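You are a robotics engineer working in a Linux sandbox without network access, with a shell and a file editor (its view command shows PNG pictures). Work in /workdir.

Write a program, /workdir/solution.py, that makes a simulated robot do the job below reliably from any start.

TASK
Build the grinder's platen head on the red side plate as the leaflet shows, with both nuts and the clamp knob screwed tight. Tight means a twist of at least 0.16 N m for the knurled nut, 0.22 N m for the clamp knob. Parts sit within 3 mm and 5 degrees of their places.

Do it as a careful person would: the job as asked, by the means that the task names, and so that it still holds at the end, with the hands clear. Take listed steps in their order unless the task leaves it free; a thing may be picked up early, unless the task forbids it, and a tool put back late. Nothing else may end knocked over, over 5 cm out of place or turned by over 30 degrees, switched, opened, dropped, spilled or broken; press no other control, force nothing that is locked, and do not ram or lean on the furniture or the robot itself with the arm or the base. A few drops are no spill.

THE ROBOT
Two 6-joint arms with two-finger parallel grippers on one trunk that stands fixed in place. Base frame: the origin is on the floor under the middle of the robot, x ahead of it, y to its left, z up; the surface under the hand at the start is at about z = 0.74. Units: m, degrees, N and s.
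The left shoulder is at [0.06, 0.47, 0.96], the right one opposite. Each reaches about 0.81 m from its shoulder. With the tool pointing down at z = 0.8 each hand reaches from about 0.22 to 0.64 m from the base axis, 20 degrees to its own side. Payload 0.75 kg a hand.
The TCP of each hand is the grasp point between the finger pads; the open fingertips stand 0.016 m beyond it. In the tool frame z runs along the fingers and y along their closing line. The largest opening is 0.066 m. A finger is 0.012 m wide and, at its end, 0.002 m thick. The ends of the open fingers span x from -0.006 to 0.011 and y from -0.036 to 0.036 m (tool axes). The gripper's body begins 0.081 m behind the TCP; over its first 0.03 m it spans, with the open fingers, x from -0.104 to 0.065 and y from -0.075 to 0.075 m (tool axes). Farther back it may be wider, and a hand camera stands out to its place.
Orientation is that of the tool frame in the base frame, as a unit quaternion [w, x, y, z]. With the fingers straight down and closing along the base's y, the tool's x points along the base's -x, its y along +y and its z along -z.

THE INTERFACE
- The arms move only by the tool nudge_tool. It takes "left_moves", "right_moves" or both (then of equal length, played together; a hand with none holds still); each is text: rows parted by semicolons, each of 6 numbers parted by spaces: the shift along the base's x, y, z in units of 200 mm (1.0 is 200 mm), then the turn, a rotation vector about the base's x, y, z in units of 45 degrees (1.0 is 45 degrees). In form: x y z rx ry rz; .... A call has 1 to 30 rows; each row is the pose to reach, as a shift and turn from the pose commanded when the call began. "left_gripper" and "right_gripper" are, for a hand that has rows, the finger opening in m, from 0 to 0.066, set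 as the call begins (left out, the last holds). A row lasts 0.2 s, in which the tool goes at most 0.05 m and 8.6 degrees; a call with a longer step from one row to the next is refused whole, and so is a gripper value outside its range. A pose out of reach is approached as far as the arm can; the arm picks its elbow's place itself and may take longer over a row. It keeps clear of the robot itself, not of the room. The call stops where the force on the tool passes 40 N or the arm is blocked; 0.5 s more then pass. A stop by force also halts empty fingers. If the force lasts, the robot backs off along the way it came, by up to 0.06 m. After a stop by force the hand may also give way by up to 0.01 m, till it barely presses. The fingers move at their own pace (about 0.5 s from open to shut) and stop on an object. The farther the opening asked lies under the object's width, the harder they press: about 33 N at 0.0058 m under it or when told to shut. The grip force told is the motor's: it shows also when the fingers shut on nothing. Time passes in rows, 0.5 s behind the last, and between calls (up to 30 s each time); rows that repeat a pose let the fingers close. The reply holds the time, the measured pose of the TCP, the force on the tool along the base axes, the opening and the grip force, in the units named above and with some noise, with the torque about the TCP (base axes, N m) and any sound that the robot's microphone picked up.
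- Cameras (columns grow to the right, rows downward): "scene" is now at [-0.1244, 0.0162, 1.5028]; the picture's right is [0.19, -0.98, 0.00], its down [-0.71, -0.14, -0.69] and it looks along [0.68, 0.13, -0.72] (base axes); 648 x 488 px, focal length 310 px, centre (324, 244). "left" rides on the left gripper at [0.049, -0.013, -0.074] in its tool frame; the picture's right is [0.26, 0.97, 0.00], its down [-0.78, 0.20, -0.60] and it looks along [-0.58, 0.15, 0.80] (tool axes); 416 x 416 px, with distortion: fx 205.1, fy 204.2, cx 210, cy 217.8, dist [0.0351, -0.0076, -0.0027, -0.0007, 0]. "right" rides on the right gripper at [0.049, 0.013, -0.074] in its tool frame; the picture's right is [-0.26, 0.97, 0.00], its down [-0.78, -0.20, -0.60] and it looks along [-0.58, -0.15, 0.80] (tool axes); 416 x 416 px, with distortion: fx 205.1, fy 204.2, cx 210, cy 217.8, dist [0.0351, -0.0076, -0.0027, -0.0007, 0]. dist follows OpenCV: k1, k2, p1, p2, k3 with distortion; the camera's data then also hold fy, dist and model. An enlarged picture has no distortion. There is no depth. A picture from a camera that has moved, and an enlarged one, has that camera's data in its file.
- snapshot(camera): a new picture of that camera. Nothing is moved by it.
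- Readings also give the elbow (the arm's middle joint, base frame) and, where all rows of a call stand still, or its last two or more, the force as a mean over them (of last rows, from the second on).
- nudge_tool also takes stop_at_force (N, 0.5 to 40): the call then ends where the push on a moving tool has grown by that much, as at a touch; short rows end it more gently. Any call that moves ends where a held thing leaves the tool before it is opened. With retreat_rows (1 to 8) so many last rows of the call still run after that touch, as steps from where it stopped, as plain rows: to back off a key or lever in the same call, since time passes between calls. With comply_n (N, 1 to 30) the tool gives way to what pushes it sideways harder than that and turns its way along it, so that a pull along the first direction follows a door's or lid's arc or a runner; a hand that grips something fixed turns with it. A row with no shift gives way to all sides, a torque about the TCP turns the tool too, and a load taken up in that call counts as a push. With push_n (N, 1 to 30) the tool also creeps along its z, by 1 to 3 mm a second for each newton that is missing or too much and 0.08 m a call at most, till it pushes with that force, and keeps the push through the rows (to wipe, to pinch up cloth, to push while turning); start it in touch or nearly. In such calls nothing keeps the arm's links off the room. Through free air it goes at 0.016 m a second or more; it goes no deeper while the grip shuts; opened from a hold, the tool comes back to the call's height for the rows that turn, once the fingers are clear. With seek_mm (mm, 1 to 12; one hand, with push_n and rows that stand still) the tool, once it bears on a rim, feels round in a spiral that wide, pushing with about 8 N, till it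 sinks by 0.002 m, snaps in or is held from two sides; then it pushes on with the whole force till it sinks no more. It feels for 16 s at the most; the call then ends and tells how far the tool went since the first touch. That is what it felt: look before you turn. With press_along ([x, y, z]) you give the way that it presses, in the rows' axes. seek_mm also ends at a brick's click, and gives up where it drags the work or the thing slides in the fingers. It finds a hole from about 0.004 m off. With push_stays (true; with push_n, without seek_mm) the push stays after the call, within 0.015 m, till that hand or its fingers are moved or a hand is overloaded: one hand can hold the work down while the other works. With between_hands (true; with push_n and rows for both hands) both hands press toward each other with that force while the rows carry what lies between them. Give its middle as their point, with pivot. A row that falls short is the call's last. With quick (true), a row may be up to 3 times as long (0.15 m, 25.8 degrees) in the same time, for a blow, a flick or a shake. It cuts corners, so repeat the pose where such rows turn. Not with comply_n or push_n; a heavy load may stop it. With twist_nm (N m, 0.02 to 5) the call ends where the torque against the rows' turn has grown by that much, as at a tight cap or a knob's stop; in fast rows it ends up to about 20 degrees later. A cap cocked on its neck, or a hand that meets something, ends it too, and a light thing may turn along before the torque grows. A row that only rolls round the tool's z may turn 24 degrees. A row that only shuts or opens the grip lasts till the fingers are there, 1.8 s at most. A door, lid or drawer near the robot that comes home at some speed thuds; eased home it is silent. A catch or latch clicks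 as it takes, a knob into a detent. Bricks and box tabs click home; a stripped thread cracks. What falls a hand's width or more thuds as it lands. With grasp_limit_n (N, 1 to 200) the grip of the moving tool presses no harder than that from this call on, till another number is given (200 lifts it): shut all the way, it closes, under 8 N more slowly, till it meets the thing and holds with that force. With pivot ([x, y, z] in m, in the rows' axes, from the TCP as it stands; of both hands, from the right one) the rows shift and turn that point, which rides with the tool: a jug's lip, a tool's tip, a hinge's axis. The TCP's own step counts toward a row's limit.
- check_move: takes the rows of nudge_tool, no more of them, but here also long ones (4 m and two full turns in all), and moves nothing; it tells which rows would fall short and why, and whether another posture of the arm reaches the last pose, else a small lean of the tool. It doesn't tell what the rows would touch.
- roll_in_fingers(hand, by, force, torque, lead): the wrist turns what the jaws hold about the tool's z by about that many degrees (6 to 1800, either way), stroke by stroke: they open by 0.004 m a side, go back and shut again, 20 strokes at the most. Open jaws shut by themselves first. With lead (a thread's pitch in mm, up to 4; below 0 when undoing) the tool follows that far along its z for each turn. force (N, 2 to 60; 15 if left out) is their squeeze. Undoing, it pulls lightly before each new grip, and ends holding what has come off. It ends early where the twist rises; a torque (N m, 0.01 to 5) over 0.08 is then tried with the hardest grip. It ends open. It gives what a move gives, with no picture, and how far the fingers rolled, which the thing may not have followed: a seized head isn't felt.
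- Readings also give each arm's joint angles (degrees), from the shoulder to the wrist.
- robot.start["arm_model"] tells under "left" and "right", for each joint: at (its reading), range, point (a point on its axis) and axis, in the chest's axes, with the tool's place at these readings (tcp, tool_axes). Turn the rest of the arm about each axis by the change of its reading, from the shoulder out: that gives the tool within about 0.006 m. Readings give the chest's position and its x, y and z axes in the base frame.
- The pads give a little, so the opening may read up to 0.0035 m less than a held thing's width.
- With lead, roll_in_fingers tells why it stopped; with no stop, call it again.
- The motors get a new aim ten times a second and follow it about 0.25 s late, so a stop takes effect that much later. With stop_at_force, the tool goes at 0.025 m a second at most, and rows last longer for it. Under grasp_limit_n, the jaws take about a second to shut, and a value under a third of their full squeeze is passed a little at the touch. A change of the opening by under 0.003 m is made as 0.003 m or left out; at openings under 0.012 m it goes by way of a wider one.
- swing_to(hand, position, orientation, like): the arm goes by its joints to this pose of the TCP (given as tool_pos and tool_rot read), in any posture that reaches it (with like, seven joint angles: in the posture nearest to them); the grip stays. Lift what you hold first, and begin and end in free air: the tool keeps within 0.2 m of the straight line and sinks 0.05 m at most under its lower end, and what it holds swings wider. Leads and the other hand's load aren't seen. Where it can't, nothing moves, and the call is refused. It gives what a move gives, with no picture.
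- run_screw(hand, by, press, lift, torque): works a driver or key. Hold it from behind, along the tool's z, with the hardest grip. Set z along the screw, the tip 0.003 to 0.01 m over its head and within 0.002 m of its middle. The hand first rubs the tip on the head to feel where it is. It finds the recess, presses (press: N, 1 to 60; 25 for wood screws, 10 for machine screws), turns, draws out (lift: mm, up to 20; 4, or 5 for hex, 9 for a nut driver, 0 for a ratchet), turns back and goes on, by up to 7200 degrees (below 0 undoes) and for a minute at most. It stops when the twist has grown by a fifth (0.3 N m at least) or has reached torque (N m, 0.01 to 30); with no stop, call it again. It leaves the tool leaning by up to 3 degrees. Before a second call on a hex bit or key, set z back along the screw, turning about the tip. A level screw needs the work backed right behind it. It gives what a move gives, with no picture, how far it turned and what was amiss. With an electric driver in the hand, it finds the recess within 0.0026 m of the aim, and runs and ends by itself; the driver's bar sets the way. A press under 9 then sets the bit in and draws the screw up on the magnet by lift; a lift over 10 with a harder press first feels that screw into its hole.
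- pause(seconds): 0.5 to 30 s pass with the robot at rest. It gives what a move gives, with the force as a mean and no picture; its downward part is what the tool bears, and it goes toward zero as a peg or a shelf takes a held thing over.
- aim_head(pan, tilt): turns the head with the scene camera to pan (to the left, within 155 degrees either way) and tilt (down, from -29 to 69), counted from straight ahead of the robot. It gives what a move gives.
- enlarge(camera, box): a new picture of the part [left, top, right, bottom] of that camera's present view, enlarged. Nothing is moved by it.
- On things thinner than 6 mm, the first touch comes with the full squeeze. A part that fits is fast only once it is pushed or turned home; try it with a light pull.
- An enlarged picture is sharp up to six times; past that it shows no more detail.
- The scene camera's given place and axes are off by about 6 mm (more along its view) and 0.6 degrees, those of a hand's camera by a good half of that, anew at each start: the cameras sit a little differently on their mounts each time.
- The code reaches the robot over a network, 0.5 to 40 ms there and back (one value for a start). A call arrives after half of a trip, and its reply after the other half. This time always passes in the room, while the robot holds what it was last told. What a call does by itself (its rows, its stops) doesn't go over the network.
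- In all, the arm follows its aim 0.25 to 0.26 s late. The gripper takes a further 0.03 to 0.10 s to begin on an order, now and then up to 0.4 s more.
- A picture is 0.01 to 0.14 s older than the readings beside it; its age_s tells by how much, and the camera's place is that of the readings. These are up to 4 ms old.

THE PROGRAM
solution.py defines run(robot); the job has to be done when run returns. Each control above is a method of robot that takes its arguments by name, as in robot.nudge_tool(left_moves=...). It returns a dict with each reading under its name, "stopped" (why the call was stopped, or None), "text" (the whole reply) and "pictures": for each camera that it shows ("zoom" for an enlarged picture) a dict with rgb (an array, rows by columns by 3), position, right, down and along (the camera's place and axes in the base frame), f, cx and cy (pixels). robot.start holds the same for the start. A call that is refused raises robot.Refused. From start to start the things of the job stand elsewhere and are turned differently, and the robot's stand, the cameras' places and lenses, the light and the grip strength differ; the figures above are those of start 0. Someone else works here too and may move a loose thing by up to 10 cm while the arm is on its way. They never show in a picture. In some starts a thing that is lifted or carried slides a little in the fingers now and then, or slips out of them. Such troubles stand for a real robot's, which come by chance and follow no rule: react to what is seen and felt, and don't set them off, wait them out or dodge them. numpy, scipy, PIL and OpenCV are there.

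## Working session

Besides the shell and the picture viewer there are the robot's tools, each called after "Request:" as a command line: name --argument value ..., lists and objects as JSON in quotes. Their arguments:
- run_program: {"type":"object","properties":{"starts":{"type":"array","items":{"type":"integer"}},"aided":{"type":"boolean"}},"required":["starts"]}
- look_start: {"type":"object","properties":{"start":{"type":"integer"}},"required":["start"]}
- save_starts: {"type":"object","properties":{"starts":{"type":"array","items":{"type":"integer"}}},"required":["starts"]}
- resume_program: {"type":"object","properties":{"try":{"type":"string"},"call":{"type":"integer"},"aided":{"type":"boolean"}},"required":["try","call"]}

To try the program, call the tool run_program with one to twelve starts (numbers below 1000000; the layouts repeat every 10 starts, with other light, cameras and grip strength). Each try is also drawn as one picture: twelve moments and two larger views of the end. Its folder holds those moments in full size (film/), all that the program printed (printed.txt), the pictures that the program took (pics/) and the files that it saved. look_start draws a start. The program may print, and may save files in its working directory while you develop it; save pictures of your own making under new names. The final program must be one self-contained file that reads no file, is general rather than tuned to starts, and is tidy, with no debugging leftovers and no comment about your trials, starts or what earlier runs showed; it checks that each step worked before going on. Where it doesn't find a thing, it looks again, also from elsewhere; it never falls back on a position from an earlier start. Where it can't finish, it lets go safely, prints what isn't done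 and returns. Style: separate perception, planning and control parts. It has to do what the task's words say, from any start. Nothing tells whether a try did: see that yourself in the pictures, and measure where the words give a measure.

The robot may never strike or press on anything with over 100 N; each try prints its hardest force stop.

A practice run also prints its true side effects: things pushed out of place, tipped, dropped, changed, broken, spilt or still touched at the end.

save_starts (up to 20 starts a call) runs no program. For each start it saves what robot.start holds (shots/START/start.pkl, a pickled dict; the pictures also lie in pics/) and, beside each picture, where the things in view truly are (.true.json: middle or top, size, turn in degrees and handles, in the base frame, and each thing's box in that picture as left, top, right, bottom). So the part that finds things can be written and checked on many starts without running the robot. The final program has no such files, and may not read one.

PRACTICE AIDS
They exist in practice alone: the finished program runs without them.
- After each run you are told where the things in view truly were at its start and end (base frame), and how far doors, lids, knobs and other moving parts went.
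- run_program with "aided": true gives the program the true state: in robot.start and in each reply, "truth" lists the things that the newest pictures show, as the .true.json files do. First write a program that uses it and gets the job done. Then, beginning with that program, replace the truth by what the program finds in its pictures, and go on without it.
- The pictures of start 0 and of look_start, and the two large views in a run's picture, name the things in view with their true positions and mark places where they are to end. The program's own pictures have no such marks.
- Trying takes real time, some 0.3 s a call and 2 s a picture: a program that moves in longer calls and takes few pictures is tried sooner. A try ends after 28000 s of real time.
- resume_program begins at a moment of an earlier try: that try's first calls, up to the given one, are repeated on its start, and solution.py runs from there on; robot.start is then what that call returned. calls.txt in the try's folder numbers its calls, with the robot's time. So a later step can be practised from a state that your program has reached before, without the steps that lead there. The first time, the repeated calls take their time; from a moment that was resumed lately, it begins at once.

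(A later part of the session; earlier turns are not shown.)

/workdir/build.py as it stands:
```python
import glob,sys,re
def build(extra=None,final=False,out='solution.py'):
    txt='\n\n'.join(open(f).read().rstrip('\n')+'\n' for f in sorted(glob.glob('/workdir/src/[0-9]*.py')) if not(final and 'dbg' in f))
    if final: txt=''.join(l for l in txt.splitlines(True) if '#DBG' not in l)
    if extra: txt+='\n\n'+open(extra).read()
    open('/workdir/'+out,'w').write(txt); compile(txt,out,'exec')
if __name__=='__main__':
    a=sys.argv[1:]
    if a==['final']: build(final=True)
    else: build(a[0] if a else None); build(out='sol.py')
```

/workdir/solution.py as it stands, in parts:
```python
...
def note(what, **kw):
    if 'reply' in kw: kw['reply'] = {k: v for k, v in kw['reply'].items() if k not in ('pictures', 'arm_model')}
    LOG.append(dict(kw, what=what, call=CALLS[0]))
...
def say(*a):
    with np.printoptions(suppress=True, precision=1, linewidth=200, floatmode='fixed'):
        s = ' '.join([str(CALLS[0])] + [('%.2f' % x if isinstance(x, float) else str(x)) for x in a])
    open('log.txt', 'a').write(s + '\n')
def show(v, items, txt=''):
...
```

Request:
run_program --starts '[420,421,422,423,424,425,426,427,428,429,430,431]' --aided true

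```text
start 420: the program ran to its end; ended at 2742 s after 1153 calls; force stops 0; side effects: none; picture: runs/038_start420/film.png
truly, at the start (base frame, m): short spacer middle [0.409, 0.233, 0.763], turned -96.0 degrees; sealed bearing middle [0.422, 0.357, 0.762], turned -96.0 degrees; distance sleeve middle [0.452, -0.095, 0.775], turned -93.0 degrees; rubber tyred wheel middle [0.382, -0.292, 0.764], turned -77.0 degrees; sealed bearing middle [0.484, 0.35, 0.762], turned -96.0 degrees; short spacer middle [0.471, 0.227, 0.763], turned -96.0 degrees; sealed bearing middle [0.416, 0.295, 0.762], turned -96.0 degrees; distance sleeve middle [0.449, -0.157, 0.775], turned -93.0 degrees; blue idler wheel middle [0.639, -0.301, 0.764], turned -71.0 degrees; sealed bearing middle [0.478, 0.289, 0.762], turned -96.0 degrees; thrust washer middle [0.539, 0.282, 0.759], turned -96.0 degrees; flat platen middle [0.652, -0.174, 0.772], turned -96.0 degrees; knurled nut middle [0.391, -0.092, 0.764], turned -93.0 degrees; knurled nut middle [0.387, -0.154, 0.764], turned -93.0 degrees; clamp knob middle [0.533, 0.221, 0.795], turned -96.0 degrees; bearing board middle [0.478, 0.289, 0.755], turned -96.0 degrees
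truly, at the end (base frame, m): short spacer middle [0.49, -0.09, 0.802], turned -139.0 degrees; sealed bearing middle [0.49, -0.09, 0.859], turned -175.0 degrees; distance sleeve middle [0.49, -0.09, 0.836], turned 51.0 degrees; rubber tyred wheel middle [0.49, 0.09, 0.836], turned 37.0 degrees; short spacer middle [0.49, 0.09, 0.802], turned -106.0 degrees; sealed bearing middle [0.49, 0.09, 0.859], turned -113.0 degrees; distance sleeve middle [0.49, 0.09, 0.836], turned -84.0 degrees; blue idler wheel middle [0.49, -0.09, 0.836], turned -91.0 degrees; sealed bearing middle [0.49, 0.09, 0.813], turned -114.0 degrees; thrust washer middle [0.49, 0.09, 0.867], turned -86.0 degrees; flat platen middle [0.494, 0.001, 0.828], turned -90.0 degrees; knurled nut middle [0.49, 0.09, 0.885], turned -88.0 degrees; knurled nut middle [0.49, -0.09, 0.885], turned -142.0 degrees; clamp knob middle [0.504, 0.0, 0.85], turned -151.0 degrees; bearing board middle [0.476, 0.289, 0.755], turned -96.0 degrees
The platen head is built.

start 421: the program ran to its end; ended at 3865 s after 1175 calls; force stops 0; side effects: none; picture: runs/038_start421/film.png
truly, at the start (base frame, m): short spacer middle [0.37, 0.104, 0.763], turned -67.0 degrees; sealed bearing middle [0.32, 0.218, 0.762], turned -67.0 degrees; distance sleeve middle [0.518, -0.157, 0.775], turned -110.0 degrees; rubber tyred wheel middle [0.498, -0.313, 0.764], turned -117.0 degrees; sealed bearing middle [0.377, 0.243, 0.762], turned -67.0 degrees; thrust washer middle [0.434, 0.267, 0.759], turned -67.0 degrees; short spacer middle [0.427, 0.129, 0.763], turned -67.0 degrees; sealed bearing middle [0.345, 0.161, 0.762], turned -67.0 degrees; distance sleeve middle [0.497, -0.216, 0.775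], turned -110.0 degrees; blue idler wheel middle [0.606, -0.333, 0.764], turned -127.0 degrees; sealed bearing middle [0.402, 0.186, 0.762], turned -67.0 degrees; thrust washer middle [0.459, 0.211, 0.759], turned -67.0 degrees; flat platen middle [0.657, -0.168, 0.772], turned -86.0 degrees; knurled nut middle [0.46, -0.136, 0.764], turned -110.0 degrees; knurled nut middle [0.439, -0.195, 0.764], turned -110.0 degrees; clamp knob middle [0.483, 0.154, 0.795], turned -67.0 degrees
truly, at the end (base frame, m): short spacer middle [0.49, 0.09, 0.802], turned -57.0 degrees; sealed bearing middle [0.49, 0.09, 0.859], turned -87.0 degrees; rubber tyred wheel middle [0.49, 0.09, 0.836], turned -26.0 degrees; sealed bearing middle [0.49, -0.09, 0.859], turned 128.0 degrees; thrust washer middle [0.49, 0.09, 0.867], turned -79.0 degrees; short spacer middle [0.49, -0.09, 0.802], turned -48.0 degrees; sealed bearing middle [0.49, -0.09, 0.813], turned -83.0 degrees; blue idler wheel middle [0.49, -0.089, 0.836], turned -86.0 degrees; sealed bearing middle [0.49, 0.09, 0.813], turned -66.0 degrees; thrust washer middle [0.49, -0.09, 0.867], turned 176.0 degrees; flat platen middle [0.613, 0.118, 0.745], turned 91.0 degrees; knurled nut middle [0.49, -0.09, 0.885], turned 154.0 degrees; knurled nut middle [0.49, 0.09, 0.885], turned -34.0 degrees; clamp knob middle [0.483, 0.154, 0.795], turned -66.0 degrees
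FAILED platen on its pins the platen is not found
The platen head is built.

start 422: the program ran to its end; ended at 2273 s after 1012 calls; force stops 0; side effects: none; picture: runs/038_start422/film.png
truly, at the start (base frame, m): short spacer middle [0.483, 0.184, 0.763], turned -98.0 degrees; sealed bearing middle [0.499, 0.306, 0.762], turned -98.0 degrees; distance sleeve middle [0.438, -0.114, 0.775], turned -58.0 degrees; rubber tyred wheel middle [0.499, -0.318, 0.764], turned -96.0 degrees; sealed bearing middle [0.561, 0.298, 0.762], turned -98.0 degrees; thrust washer middle [0.622, 0.29, 0.759], turned -98.0 degrees; short spacer middle [0.544, 0.175, 0.763], turned -98.0 degrees; sealed bearing middle [0.491, 0.245, 0.762], turned -98.0 degrees; distance sleeve middle [0.471, -0.167, 0.775], turned -58.0 degrees; blue idler wheel middle [0.611, -0.374, 0.764], turned -60.0 degrees; sealed bearing middle [0.553, 0.237, 0.762], turned -98.0 degrees; thrust washer middle [0.614, 0.228, 0.759], turned -98.0 degrees; flat platen middle [0.616, -0.199, 0.772], turned -87.0 degrees; knurled nut middle [0.385, -0.147, 0.764], turned -58.0 degrees; knurled nut middle [0.418, -0.2, 0.764], turned -58.0 degrees; clamp knob middle [0.606, 0.167, 0.795], turned -98.0 degrees
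truly, at the end (base frame, m): short spacer middle [0.49, -0.09, 0.802], turned 102.0 degrees; distance sleeve middle [0.49, 0.09, 0.836], turned -46.0 degrees; rubber tyred wheel middle [0.49, 0.09, 0.836], turned -45.0 degrees; sealed bearing middle [0.49, 0.09, 0.859], turned -87.0 degrees; thrust washer middle [0.49, 0.09, 0.867], turned -78.0 degrees; short spacer middle [0.49, 0.09, 0.802], turned -96.0 degrees; sealed bearing middle [0.49, -0.09, 0.813], turned 108.0 degrees; distance sleeve middle [0.49, -0.09, 0.836], turned -109.0 degrees; blue idler wheel middle [0.491, -0.09, 0.836], turned -74.0 degrees; sealed bearing middle [0.49, -0.09, 0.859], turned -17.0 degrees; thrust washer middle [0.49, -0.09, 0.867], turned -137.0 degrees; flat platen middle [0.494, 0.001, 0.828], turned -90.0 degrees; knurled nut middle [0.49, 0.09, 0.885], turned -86.0 degrees; knurled nut middle [0.49, -0.09, 0.885], turned -84.0 degrees; clamp knob middle [0.504, 0.0, 0.85], turned -120.0 degrees
The platen head is built.

start 423: the simulator could not run this start; take another

start 424: the program ran to its end; ended at 2089 s after 1066 calls; force stops 0; side effects: none; picture: runs/038_start424/film.png
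truly, at the start (base frame, m): short spacer middle [0.374, 0.353, 0.763], turned -119.0 degrees; sealed bearing middle [0.434, 0.462, 0.762], turned -119.0 degrees; distance sleeve middle [0.476, -0.078, 0.775], turned -107.0 degrees; rubber tyred wheel middle [0.613, -0.274, 0.764], turned -116.0 degrees; sealed bearing middle [0.488, 0.432, 0.762], turned -119.0 degrees; thrust washer middle [0.542, 0.402, 0.759], turned -119.0 degrees; short spacer middle [0.428, 0.323, 0.763], turned -119.0 degrees; sealed bearing middle [0.404, 0.408, 0.762], turned -119.0 degrees; distance sleeve middle [0.458, -0.137, 0.775], turned -107.0 degrees; blue idler wheel middle [0.575, -0.178, 0.764], turned -100.0 degrees; sealed bearing middle [0.458, 0.378, 0.762], turned -119.0 degrees; thrust washer middle [0.512, 0.348, 0.759], turned -119.0 degrees; flat platen middle [0.679, -0.15, 0.772], turned -111.0 degrees; knurled nut middle [0.417, -0.059, 0.764], turned -107.0 degrees; knurled nut middle [0.399, -0.118, 0.764], turned -107.0 degrees; clamp knob middle [0.482, 0.293, 0.795], turned -119.0 degrees
truly, at the end (base frame, m): short spacer middle [0.49, 0.01, 0.802], turned -105.0 degrees; sealed bearing middle [0.49, 0.19, 0.813], turned -151.0 degrees; rubber tyred wheel middle [0.49, 0.19, 0.836], turned -58.0 degrees; sealed bearing middle [0.49, 0.19, 0.859], turned -168.0 degrees; thrust washer middle [0.49, 0.01, 0.867], turned -155.0 degrees; short spacer middle [0.49, 0.19, 0.802], turned -132.0 degrees; sealed bearing middle [0.49, 0.01, 0.859], turned 178.0 degrees; blue idler wheel middle [0.491, 0.01, 0.836], turned -62.0 degrees; sealed bearing middle [0.49, 0.01, 0.813], turned -123.0 degrees; thrust washer middle [0.49, 0.19, 0.867], turned -171.0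 degrees; flat platen middle [0.494, 0.099, 0.828], turned -90.0 degrees; knurled nut middle [0.49, 0.19, 0.885], turned -179.0 degrees; knurled nut middle [0.49, 0.01, 0.885], turned 115.0 degrees; clamp knob middle [0.504, 0.1, 0.85], turned 170.0 degrees; bearing board middle [0.457, 0.378, 0.755], turned -119.0 degrees
The platen head is built.

start 425: the program ran to its end; ended at 2643 s after 1132 calls; force stops 0; side effects: none; picture: runs/038_start425/film.png
truly, at the start (base frame, m): short spacer middle [0.473, 0.218, 0.763], turned -73.0 degrees; sealed bearing middle [0.437, 0.336, 0.762], turned -73.0 degrees; distance sleeve middle [0.576, -0.195, 0.775], turned -120.0 degrees; rubber tyred wheel middle [0.342, -0.33, 0.764], turned -124.0 degrees; sealed bearing middle [0.496, 0.354, 0.762], turned -73.0 degrees; short spacer middle [0.533, 0.236, 0.763], turned -73.0 degrees; sealed bearing middle [0.455, 0.277, 0.762], turned -73.0 degrees; distance sleeve middle [0.545, -0.248, 0.775], turned -120.0 degrees; blue idler wheel middle [0.562, -0.344, 0.764], turned -59.0 degrees; sealed bearing middle [0.514, 0.295, 0.762], turned -73.0 degrees; thrust washer middle [0.574, 0.313, 0.759], turned -73.0 degrees; flat platen middle [0.706, -0.24, 0.772], turned -79.0 degrees; knurled nut middle [0.522, -0.164, 0.764], turned -120.0 degrees; knurled nut middle [0.491, -0.217, 0.764], turned -120.0 degrees; clamp knob middle [0.592, 0.254, 0.795], turned -73.0 degrees; sleeve board middle [0.534, -0.206, 0.754], turned -120.0 degrees
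truly, at the end (base frame, m): short spacer middle [0.49, -0.09, 0.802], turned 127.0 degrees; sealed bearing middle [0.49, -0.09, 0.859], turned -81.0 degrees; rubber tyred wheel middle [0.491, 0.09, 0.836], turned -94.0 degrees; sealed bearing middle [0.49, 0.09, 0.859], turned -124.0 degrees; short spacer middle [0.49, 0.09, 0.802], turned -86.0 degrees; sealed bearing middle [0.49, -0.09, 0.813], turned -151.0 degrees; blue idler wheel middle [0.49, -0.09, 0.836], turned -51.0 degrees; sealed bearing middle [0.49, 0.09, 0.813], turned -95.0 degrees; thrust washer middle [0.49, -0.09, 0.867], turned -122.0 degrees; flat platen middle [0.494, 0.0, 0.828], turned -90.0 degrees; knurled nut middle [0.49, -0.09, 0.885], turned 173.0 degrees; knurled nut middle [0.49, 0.09, 0.885], turned -77.0 degrees; clamp knob middle [0.504, 0.0, 0.85], turned -127.0 degrees
The platen head is built.

start 426: the simulator could not run this start; take another

start 427: the simulator could not run this start; take another

start 428: the program ran to its end; ended at 2283 s after 1032 calls; force stops 0; side effects: none; picture: runs/038_start428/film.png
truly, at the start (base frame, m): short spacer middle [0.466, 0.255, 0.763], turned -81.0 degrees; sealed bearing middle [0.447, 0.377, 0.762], turned -81.0 degrees; distance sleeve middle [0.469, -0.053, 0.775], turned -79.0 degrees; rubber tyred wheel middle [0.491, -0.253, 0.764], turned -79.0 degrees; sealed bearing middle [0.508, 0.387, 0.762], turned -81.0 degrees; thrust washer middle [0.569, 0.397, 0.759], turned -81.0 degrees; short spacer middle [0.528, 0.265, 0.763], turned -81.0 degrees; sealed bearing middle [0.457, 0.316, 0.762], turned -81.0 degrees; distance sleeve middle [0.481, -0.113, 0.775], turned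 -79.0 degrees; blue idler wheel middle [0.638, -0.213, 0.764], turned -89.0 degrees; sealed bearing middle [0.518, 0.326, 0.762], turned -81.0 degrees; thrust washer middle [0.579, 0.336, 0.759], turned -81.0 degrees; flat platen middle [0.628, -0.078, 0.772], turned -99.0 degrees; knurled nut middle [0.408, -0.064, 0.764], turned -79.0 degrees; knurled nut middle [0.42, -0.125, 0.764], turned -79.0 degrees; clamp knob middle [0.589, 0.274, 0.795], turned -81.0 degrees
truly, at the end (base frame, m): short spacer middle [0.49, 0.19, 0.802], turned -93.0 degrees; rubber tyred wheel middle [0.49, 0.189, 0.836], turned -11.0 degrees; sealed bearing middle [0.49, 0.19, 0.859], turned -100.0 degrees; thrust washer middle [0.49, 0.19, 0.867], turned -168.0 degrees; short spacer middle [0.49, 0.01, 0.802], turned -64.0 degrees; sealed bearing middle [0.49, 0.01, 0.859], turned -65.0 degrees; blue idler wheel middle [0.491, 0.01, 0.836], turned 126.0 degrees; sealed bearing middle [0.49, 0.01, 0.813], turned -87.0 degrees; thrust washer middle [0.49, 0.01, 0.867], turned -94.0 degrees; flat platen middle [0.494, 0.099, 0.828], turned -90.0 degrees; knurled nut middle [0.49, 0.19, 0.885], turned -143.0 degrees; knurled nut middle [0.49, 0.01, 0.885], turned -101.0 degrees; clamp knob middle [0.504, 0.1, 0.85], turned -167.0 degrees; bearing board middle [0.517, 0.326, 0.755], turned -81.0 degrees
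The platen head is built.

start 429: the program ran to its end; ended at 2664 s after 1147 calls; force stops 0; side effects: none; picture: runs/038_start429/film.png
truly, at the start (base frame, m): short spacer middle [0.483, 0.274, 0.763], turned -88.0 degrees; sealed bearing middle [0.478, 0.398, 0.762], turned -88.0 degrees; distance sleeve middle [0.49, -0.103, 0.775], turned -120.0 degrees; rubber tyred wheel middle [0.489, -0.298, 0.764], turned -96.0 degrees; sealed bearing middle [0.54, 0.4, 0.762], turned -88.0 degrees; thrust washer middle [0.602, 0.403, 0.759], turned -88.0 degrees; short spacer middle [0.545, 0.276, 0.763], turned -88.0 degrees; sealed bearing middle [0.481, 0.336, 0.762], turned -88.0 degrees; distance sleeve middle [0.459, -0.156, 0.775], turned -120.0 degrees; blue idler wheel middle [0.656, -0.266, 0.764], turned -92.0 degrees; sealed bearing middle [0.543, 0.338, 0.762], turned -88.0 degrees; thrust washer middle [0.605, 0.341, 0.759], turned -88.0 degrees; flat platen middle [0.643, -0.094, 0.772], turned -113.0 degrees; knurled nut middle [0.437, -0.071, 0.764], turned -120.0 degrees; knurled nut middle [0.405, -0.125, 0.764], turned -120.0 degrees; clamp knob middle [0.607, 0.279, 0.795], turned -88.0 degrees
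truly, at the end (base frame, m): short spacer middle [0.49, 0.19, 0.802], turned -91.0 degrees; sealed bearing middle [0.49, 0.19, 0.813], turned -97.0 degrees; distance sleeve middle [0.49, 0.19, 0.836], turned -75.0 degrees; rubber tyred wheel middle [0.49, 0.19, 0.836], turned -26.0 degrees; sealed bearing middle [0.49, 0.01, 0.859], turned -179.0 degrees; thrust washer middle [0.49, 0.01, 0.867], turned -86.0 degrees; short spacer middle [0.49, 0.01, 0.802], turned -119.0 degrees; sealed bearing middle [0.49, 0.19, 0.859], turned -149.0 degrees; distance sleeve middle [0.49, 0.01, 0.836], turned -122.0 degrees; blue idler wheel middle [0.49, 0.01, 0.836], turned -67.0 degrees; sealed bearing middle [0.49, 0.01, 0.813], turned -116.0 degrees; thrust washer middle [0.49, 0.19, 0.867], turned -60.0 degrees; flat platen middle [0.494, 0.099, 0.828], turned -90.0 degrees; knurled nut middle [0.49, 0.01, 0.885], turned -114.0 degrees; knurled nut middle [0.49, 0.19, 0.885], turned -163.0 degrees; clamp knob middle [0.504, 0.1, 0.85], turned 173.0 degrees
The platen head is built.

start 430: the program ran to its end; ended at 2370 s after 1134 calls; force stops 0; side effects: none; picture: runs/038_start430/film.png
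truly, at the start (base frame, m): short spacer middle [0.409, 0.233, 0.763], turned -96.0 degrees; sealed bearing middle [0.422, 0.357, 0.762], turned -96.0 degrees; distance sleeve middle [0.452, -0.095, 0.775], turned -93.0 degrees; rubber tyred wheel middle [0.382, -0.292, 0.764], turned -77.0 degrees; sealed bearing middle [0.484, 0.35, 0.762], turned -96.0 degrees; thrust washer middle [0.546, 0.344, 0.759], turned -96.0 degrees; short spacer middle [0.471, 0.227, 0.763], turned -96.0 degrees; sealed bearing middle [0.416, 0.295, 0.762], turned -96.0 degrees; distance sleeve middle [0.449, -0.157, 0.775], turned -93.0 degrees; blue idler wheel middle [0.639, -0.301, 0.764], turned -71.0 degrees; sealed bearing middle [0.478, 0.289, 0.762], turned -96.0 degrees; thrust washer middle [0.539, 0.282, 0.759], turned -96.0 degrees; flat platen middle [0.652, -0.174, 0.772], turned -96.0 degrees; knurled nut middle [0.391, -0.092, 0.764], turned -93.0 degrees; knurled nut middle [0.387, -0.154, 0.764], turned -93.0 degrees; clamp knob middle [0.533, 0.22, 0.795], turned -96.0 degrees
truly, at the end (base frame, m): short spacer middle [0.49, -0.09, 0.802], turned -121.0 degrees; sealed bearing middle [0.49, -0.09, 0.813], turned -127.0 degrees; distance sleeve middle [0.49, -0.09, 0.836], turned -54.0 degrees; rubber tyred wheel middle [0.49, 0.09, 0.836], turned -74.0 degrees; sealed bearing middle [0.49, 0.09, 0.859], turned -128.0 degrees; short spacer middle [0.49, 0.09, 0.802], turned -107.0 degrees; sealed bearing middle [0.49, -0.09, 0.859], turned 124.0 degrees; distance sleeve middle [0.49, 0.09, 0.836], turned -84.0 degrees; blue idler wheel middle [0.49, -0.09, 0.836], turned -29.0 degrees; thrust washer middle [0.49, -0.09, 0.867], turned 48.0 degrees; flat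 platen middle [0.493, 0.001, 0.828], turned -91.0 degrees; knurled nut middle [0.49, 0.09, 0.885], turned -151.0 degrees; knurled nut middle [0.49, -0.09, 0.885], turned -144.0 degrees; clamp knob middle [0.504, 0.0, 0.85], turned -151.0 degrees; bearing board middle [0.476, 0.29, 0.755], turned -95.0 degrees
The platen head is built.

start 431: the program ran to its end; ended at 2909 s after 1203 calls; force stops 0; side effects: none; picture: runs/038_start431/film.png
truly, at the start (base frame, m): short spacer middle [0.37, 0.104, 0.763], turned -67.0 degrees; sealed bearing middle [0.32, 0.218, 0.762], turned -67.0 degrees; distance sleeve middle [0.518, -0.157, 0.775], turned -110.0 degrees; rubber tyred wheel middle [0.498, -0.313, 0.764], turned -117.0 degrees; sealed bearing middle [0.377, 0.243, 0.762], turned -67.0 degrees; thrust washer middle [0.434, 0.267, 0.759], turned -67.0 degrees; short spacer middle [0.427, 0.129, 0.763], turned -67.0 degrees; sealed bearing middle [0.345, 0.161, 0.762], turned -67.0 degrees; distance sleeve middle [0.497, -0.216, 0.775], turned -110.0 degrees; blue idler wheel middle [0.606, -0.333, 0.764], turned -127.0 degrees; sealed bearing middle [0.402, 0.186, 0.762], turned -67.0 degrees; thrust washer middle [0.459, 0.211, 0.759], turned -67.0 degrees; flat platen middle [0.657, -0.168, 0.772], turned -86.0 degrees; knurled nut middle [0.46, -0.136, 0.764], turned -110.0 degrees; knurled nut middle [0.439, -0.195, 0.764], turned -110.0 degrees; clamp knob middle [0.483, 0.154, 0.795], turned -67.0 degrees
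truly, at the end (base frame, m): short spacer middle [0.49, 0.09, 0.802], turned -57.0 degrees; sealed bearing middle [0.49, -0.09, 0.813], turned -140.0 degrees; rubber tyred wheel middle [0.49, 0.089, 0.836], turned -117.0 degrees; sealed bearing middle [0.49, 0.09, 0.859], turned -61.0 degrees; thrust washer middle [0.49, -0.09, 0.867], turned -104.0 degrees; short spacer middle [0.49, -0.09, 0.802], turned -67.0 degrees; sealed bearing middle [0.49, 0.09, 0.813], turned -57.0 degrees; distance sleeve middle [0.49, 0.09, 0.836], turned -117.0 degrees; blue idler wheel middle [0.491, -0.09, 0.836], turned -148.0 degrees; sealed bearing middle [0.49, -0.09, 0.859], turned 178.0 degrees; thrust washer middle [0.49, 0.09, 0.867], turned -80.0 degrees; flat platen middle [0.493, 0.0, 0.828], turned -90.0 degrees; knurled nut middle [0.49, -0.09, 0.885], turned 95.0 degrees; knurled nut middle [0.49, 0.09, 0.885], turned -135.0 degrees; clamp knob middle [0.504, 0.0, 0.85], turned -132.0 degrees
The platen head is built.
```

```bash
cd /workdir; cat runs/038_*/log.txt | grep -c "RESULT ok"; grep -h "RESULT FAILED\|CRASH\|STOPPED" runs/038_*/log.txt | cut -c1-120 | sed 's/^[0-9]* //' | sort | uniq -c | sort -rn | head; grep -h "TROUBLE" runs/038_*/log.txt | sed 's/^[0-9]* //' | cut -c1-70 | sort | uniq -c | sort -rn | head -30; grep -h "END real" runs/038_*/log.txt; grep "DROP platen\|LANDED platen\|PUSH\|TROUBLE\|second\|hint" runs/038_start421/log.txt | tail -42 | cut -c1-130
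```

```text
92
      2 STOPPED stopped in row 5 (right hand): the held thing left the tool; the commanded pose is now the measured one
      1 STOPPED stopped in row 6 (left hand): the held thing left the tool; the commanded pose is now the measured one
      1 STOPPED stopped in row 10 (right hand): the held thing left the tool; the commanded pose is now the measured one
      1 RESULT FAILED platen the platen is not found
     95 TROUBLE injected
      4 TROUBLE the nut does not go on
      4 TROUBLE the blue wheel is not held properly
      3 TROUBLE the nut is not where it was
      2 TROUBLE the platen is not found
      1 TROUBLE the sleeve is not held properly
      1 TROUBLE the platen is not where it was
      1 TROUBLE the nut is not held properly
      1 TROUBLE the fingers did not get round the bearing
      1 TROUBLE the black wheel is not where it was
      1 TROUBLE the black wheel is not held properly
      1 TROUBLE the black wheel is not found
      1 TROUBLE the bearing is not where it was
      1 TROUBLE the bearing is not seated
1153 END real 7636 s
1175 END real 9127 s
1012 END real 7665 s
1066 END real 5701 s
1132 END real 7473 s
1032 END real 6816 s
1147 END real 7118 s
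1134 END real 7648 s
1203 END real 6933 s
974   second [(0.52, [587, 126, 809], 25)]
976   second [(0.5, [570, 127, 809], 21)]
979  hint 0.52 [552.3  29.1 845.6] 103.91
983   second [(0.5, [569, 120, 806], 0)]
999  hint 0.54 [635.7 115.8 755.5] 17.81
1003   second [(0.45, [629, 119, 789], 0)]
1003  hint 0.52 [559.0 139.9 810.9] 15.75
1007  hint 0.48 [660.2 156.7 762.1] 0.00
1011   second [(0.4, [652, 128, 760], 100)]
1019  hint 0.55 [425.2  98.7 750.2] 0.00
1024   second [(0.39, [389, 98, 804], 0)]
1024  hint 0.48 [336.6 187.7 750.9] 11.47
1029   second [(0.41, [302, 176, 771], 0)]
1034  hint 0.49 [ 467.1 -202.3  743.8] 0.00
1039   second [(0.39, [466, -235, 770], 0)]
1052  hint 0.57 [442.9 261.7 749.1] 0.00
1056   second [(0.35, [344, 258, 777], 0)]
1056  hint 0.50 [350.6 277.0 806.0] 103.58
1061   second [(0.41, [406, 227, 787], 13)]
1064 TROUBLE the platen is not found
1080  hint 0.60 [ 442.7 -158.3  752.6] 26.26
1084   second [(0.41, [479, -112, 785], 0)]
1084  hint 0.55 [ 497.7 -189.0  767.6] 0.00
1086  hint 0.59 [353.4 131.6 765.4] 30.09
1091   second [(0.59, [302, 113, 811], 0)]
1093  hint 0.53 [452.5  60.5 807.6] 25.46
1098   second [(0.42, [461, 18, 780], 25)]
1098  hint 0.49 [557.8  31.1 846.1] 104.38
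1113  hint 0.48 [ 430.3 -115.7  787.9] 94.08
1120   second [(0.47, [477, -48, 759], 100)]
1126  hint 0.58 [601.6 129.0 755.5] 0.00
1130   second [(0.45, [526, 172, 803], 25)]
1130  hint 0.57 [639.1 108.0 752.9] 16.67
1135  hint 0.55 [673.6 140.9 771.2] 22.63
1139   second [(0.49, [638, 147, 787], 0)]
1147  hint 0.56 [400.8 106.5 772.1] 0.00
1153   second [(0.38, [425, 110, 791], 25)]
1153  hint 0.47 [432.7  63.6 756.1] 0.00
1159   second [(0.39, [436, 102, 788], 0)]
1164  hint 0.47 [ 453.5 -242.4  797.9] 105.58
1170   second [(0.51, [440, -241, 796], 0)]
1173 TROUBLE the platen is not found
```

```bash
cd /workdir; python3 build.py final; python3 lint.py | cut -c1-160; grep -c "DBG\|pickle\|say(\|show(\|note(\|true_pose" solution.py; python3 -c "import solution"; rm -rf src_039; cp -r src src_039; cp solution.py final_039.py
```

```text
unused globals ['run']
unused methods [] unused attrs []
foreign attrs ['BORDER_REPLICATE', 'CC_STAT_AREA', 'GaussianBlur', 'INTER_LINEAR', 'MORPH_ELLIPSE', 'Refused', 'SCATTER', 'SPREAD', 'T', '_replace', 'abs', 'add
long lines []
0
```

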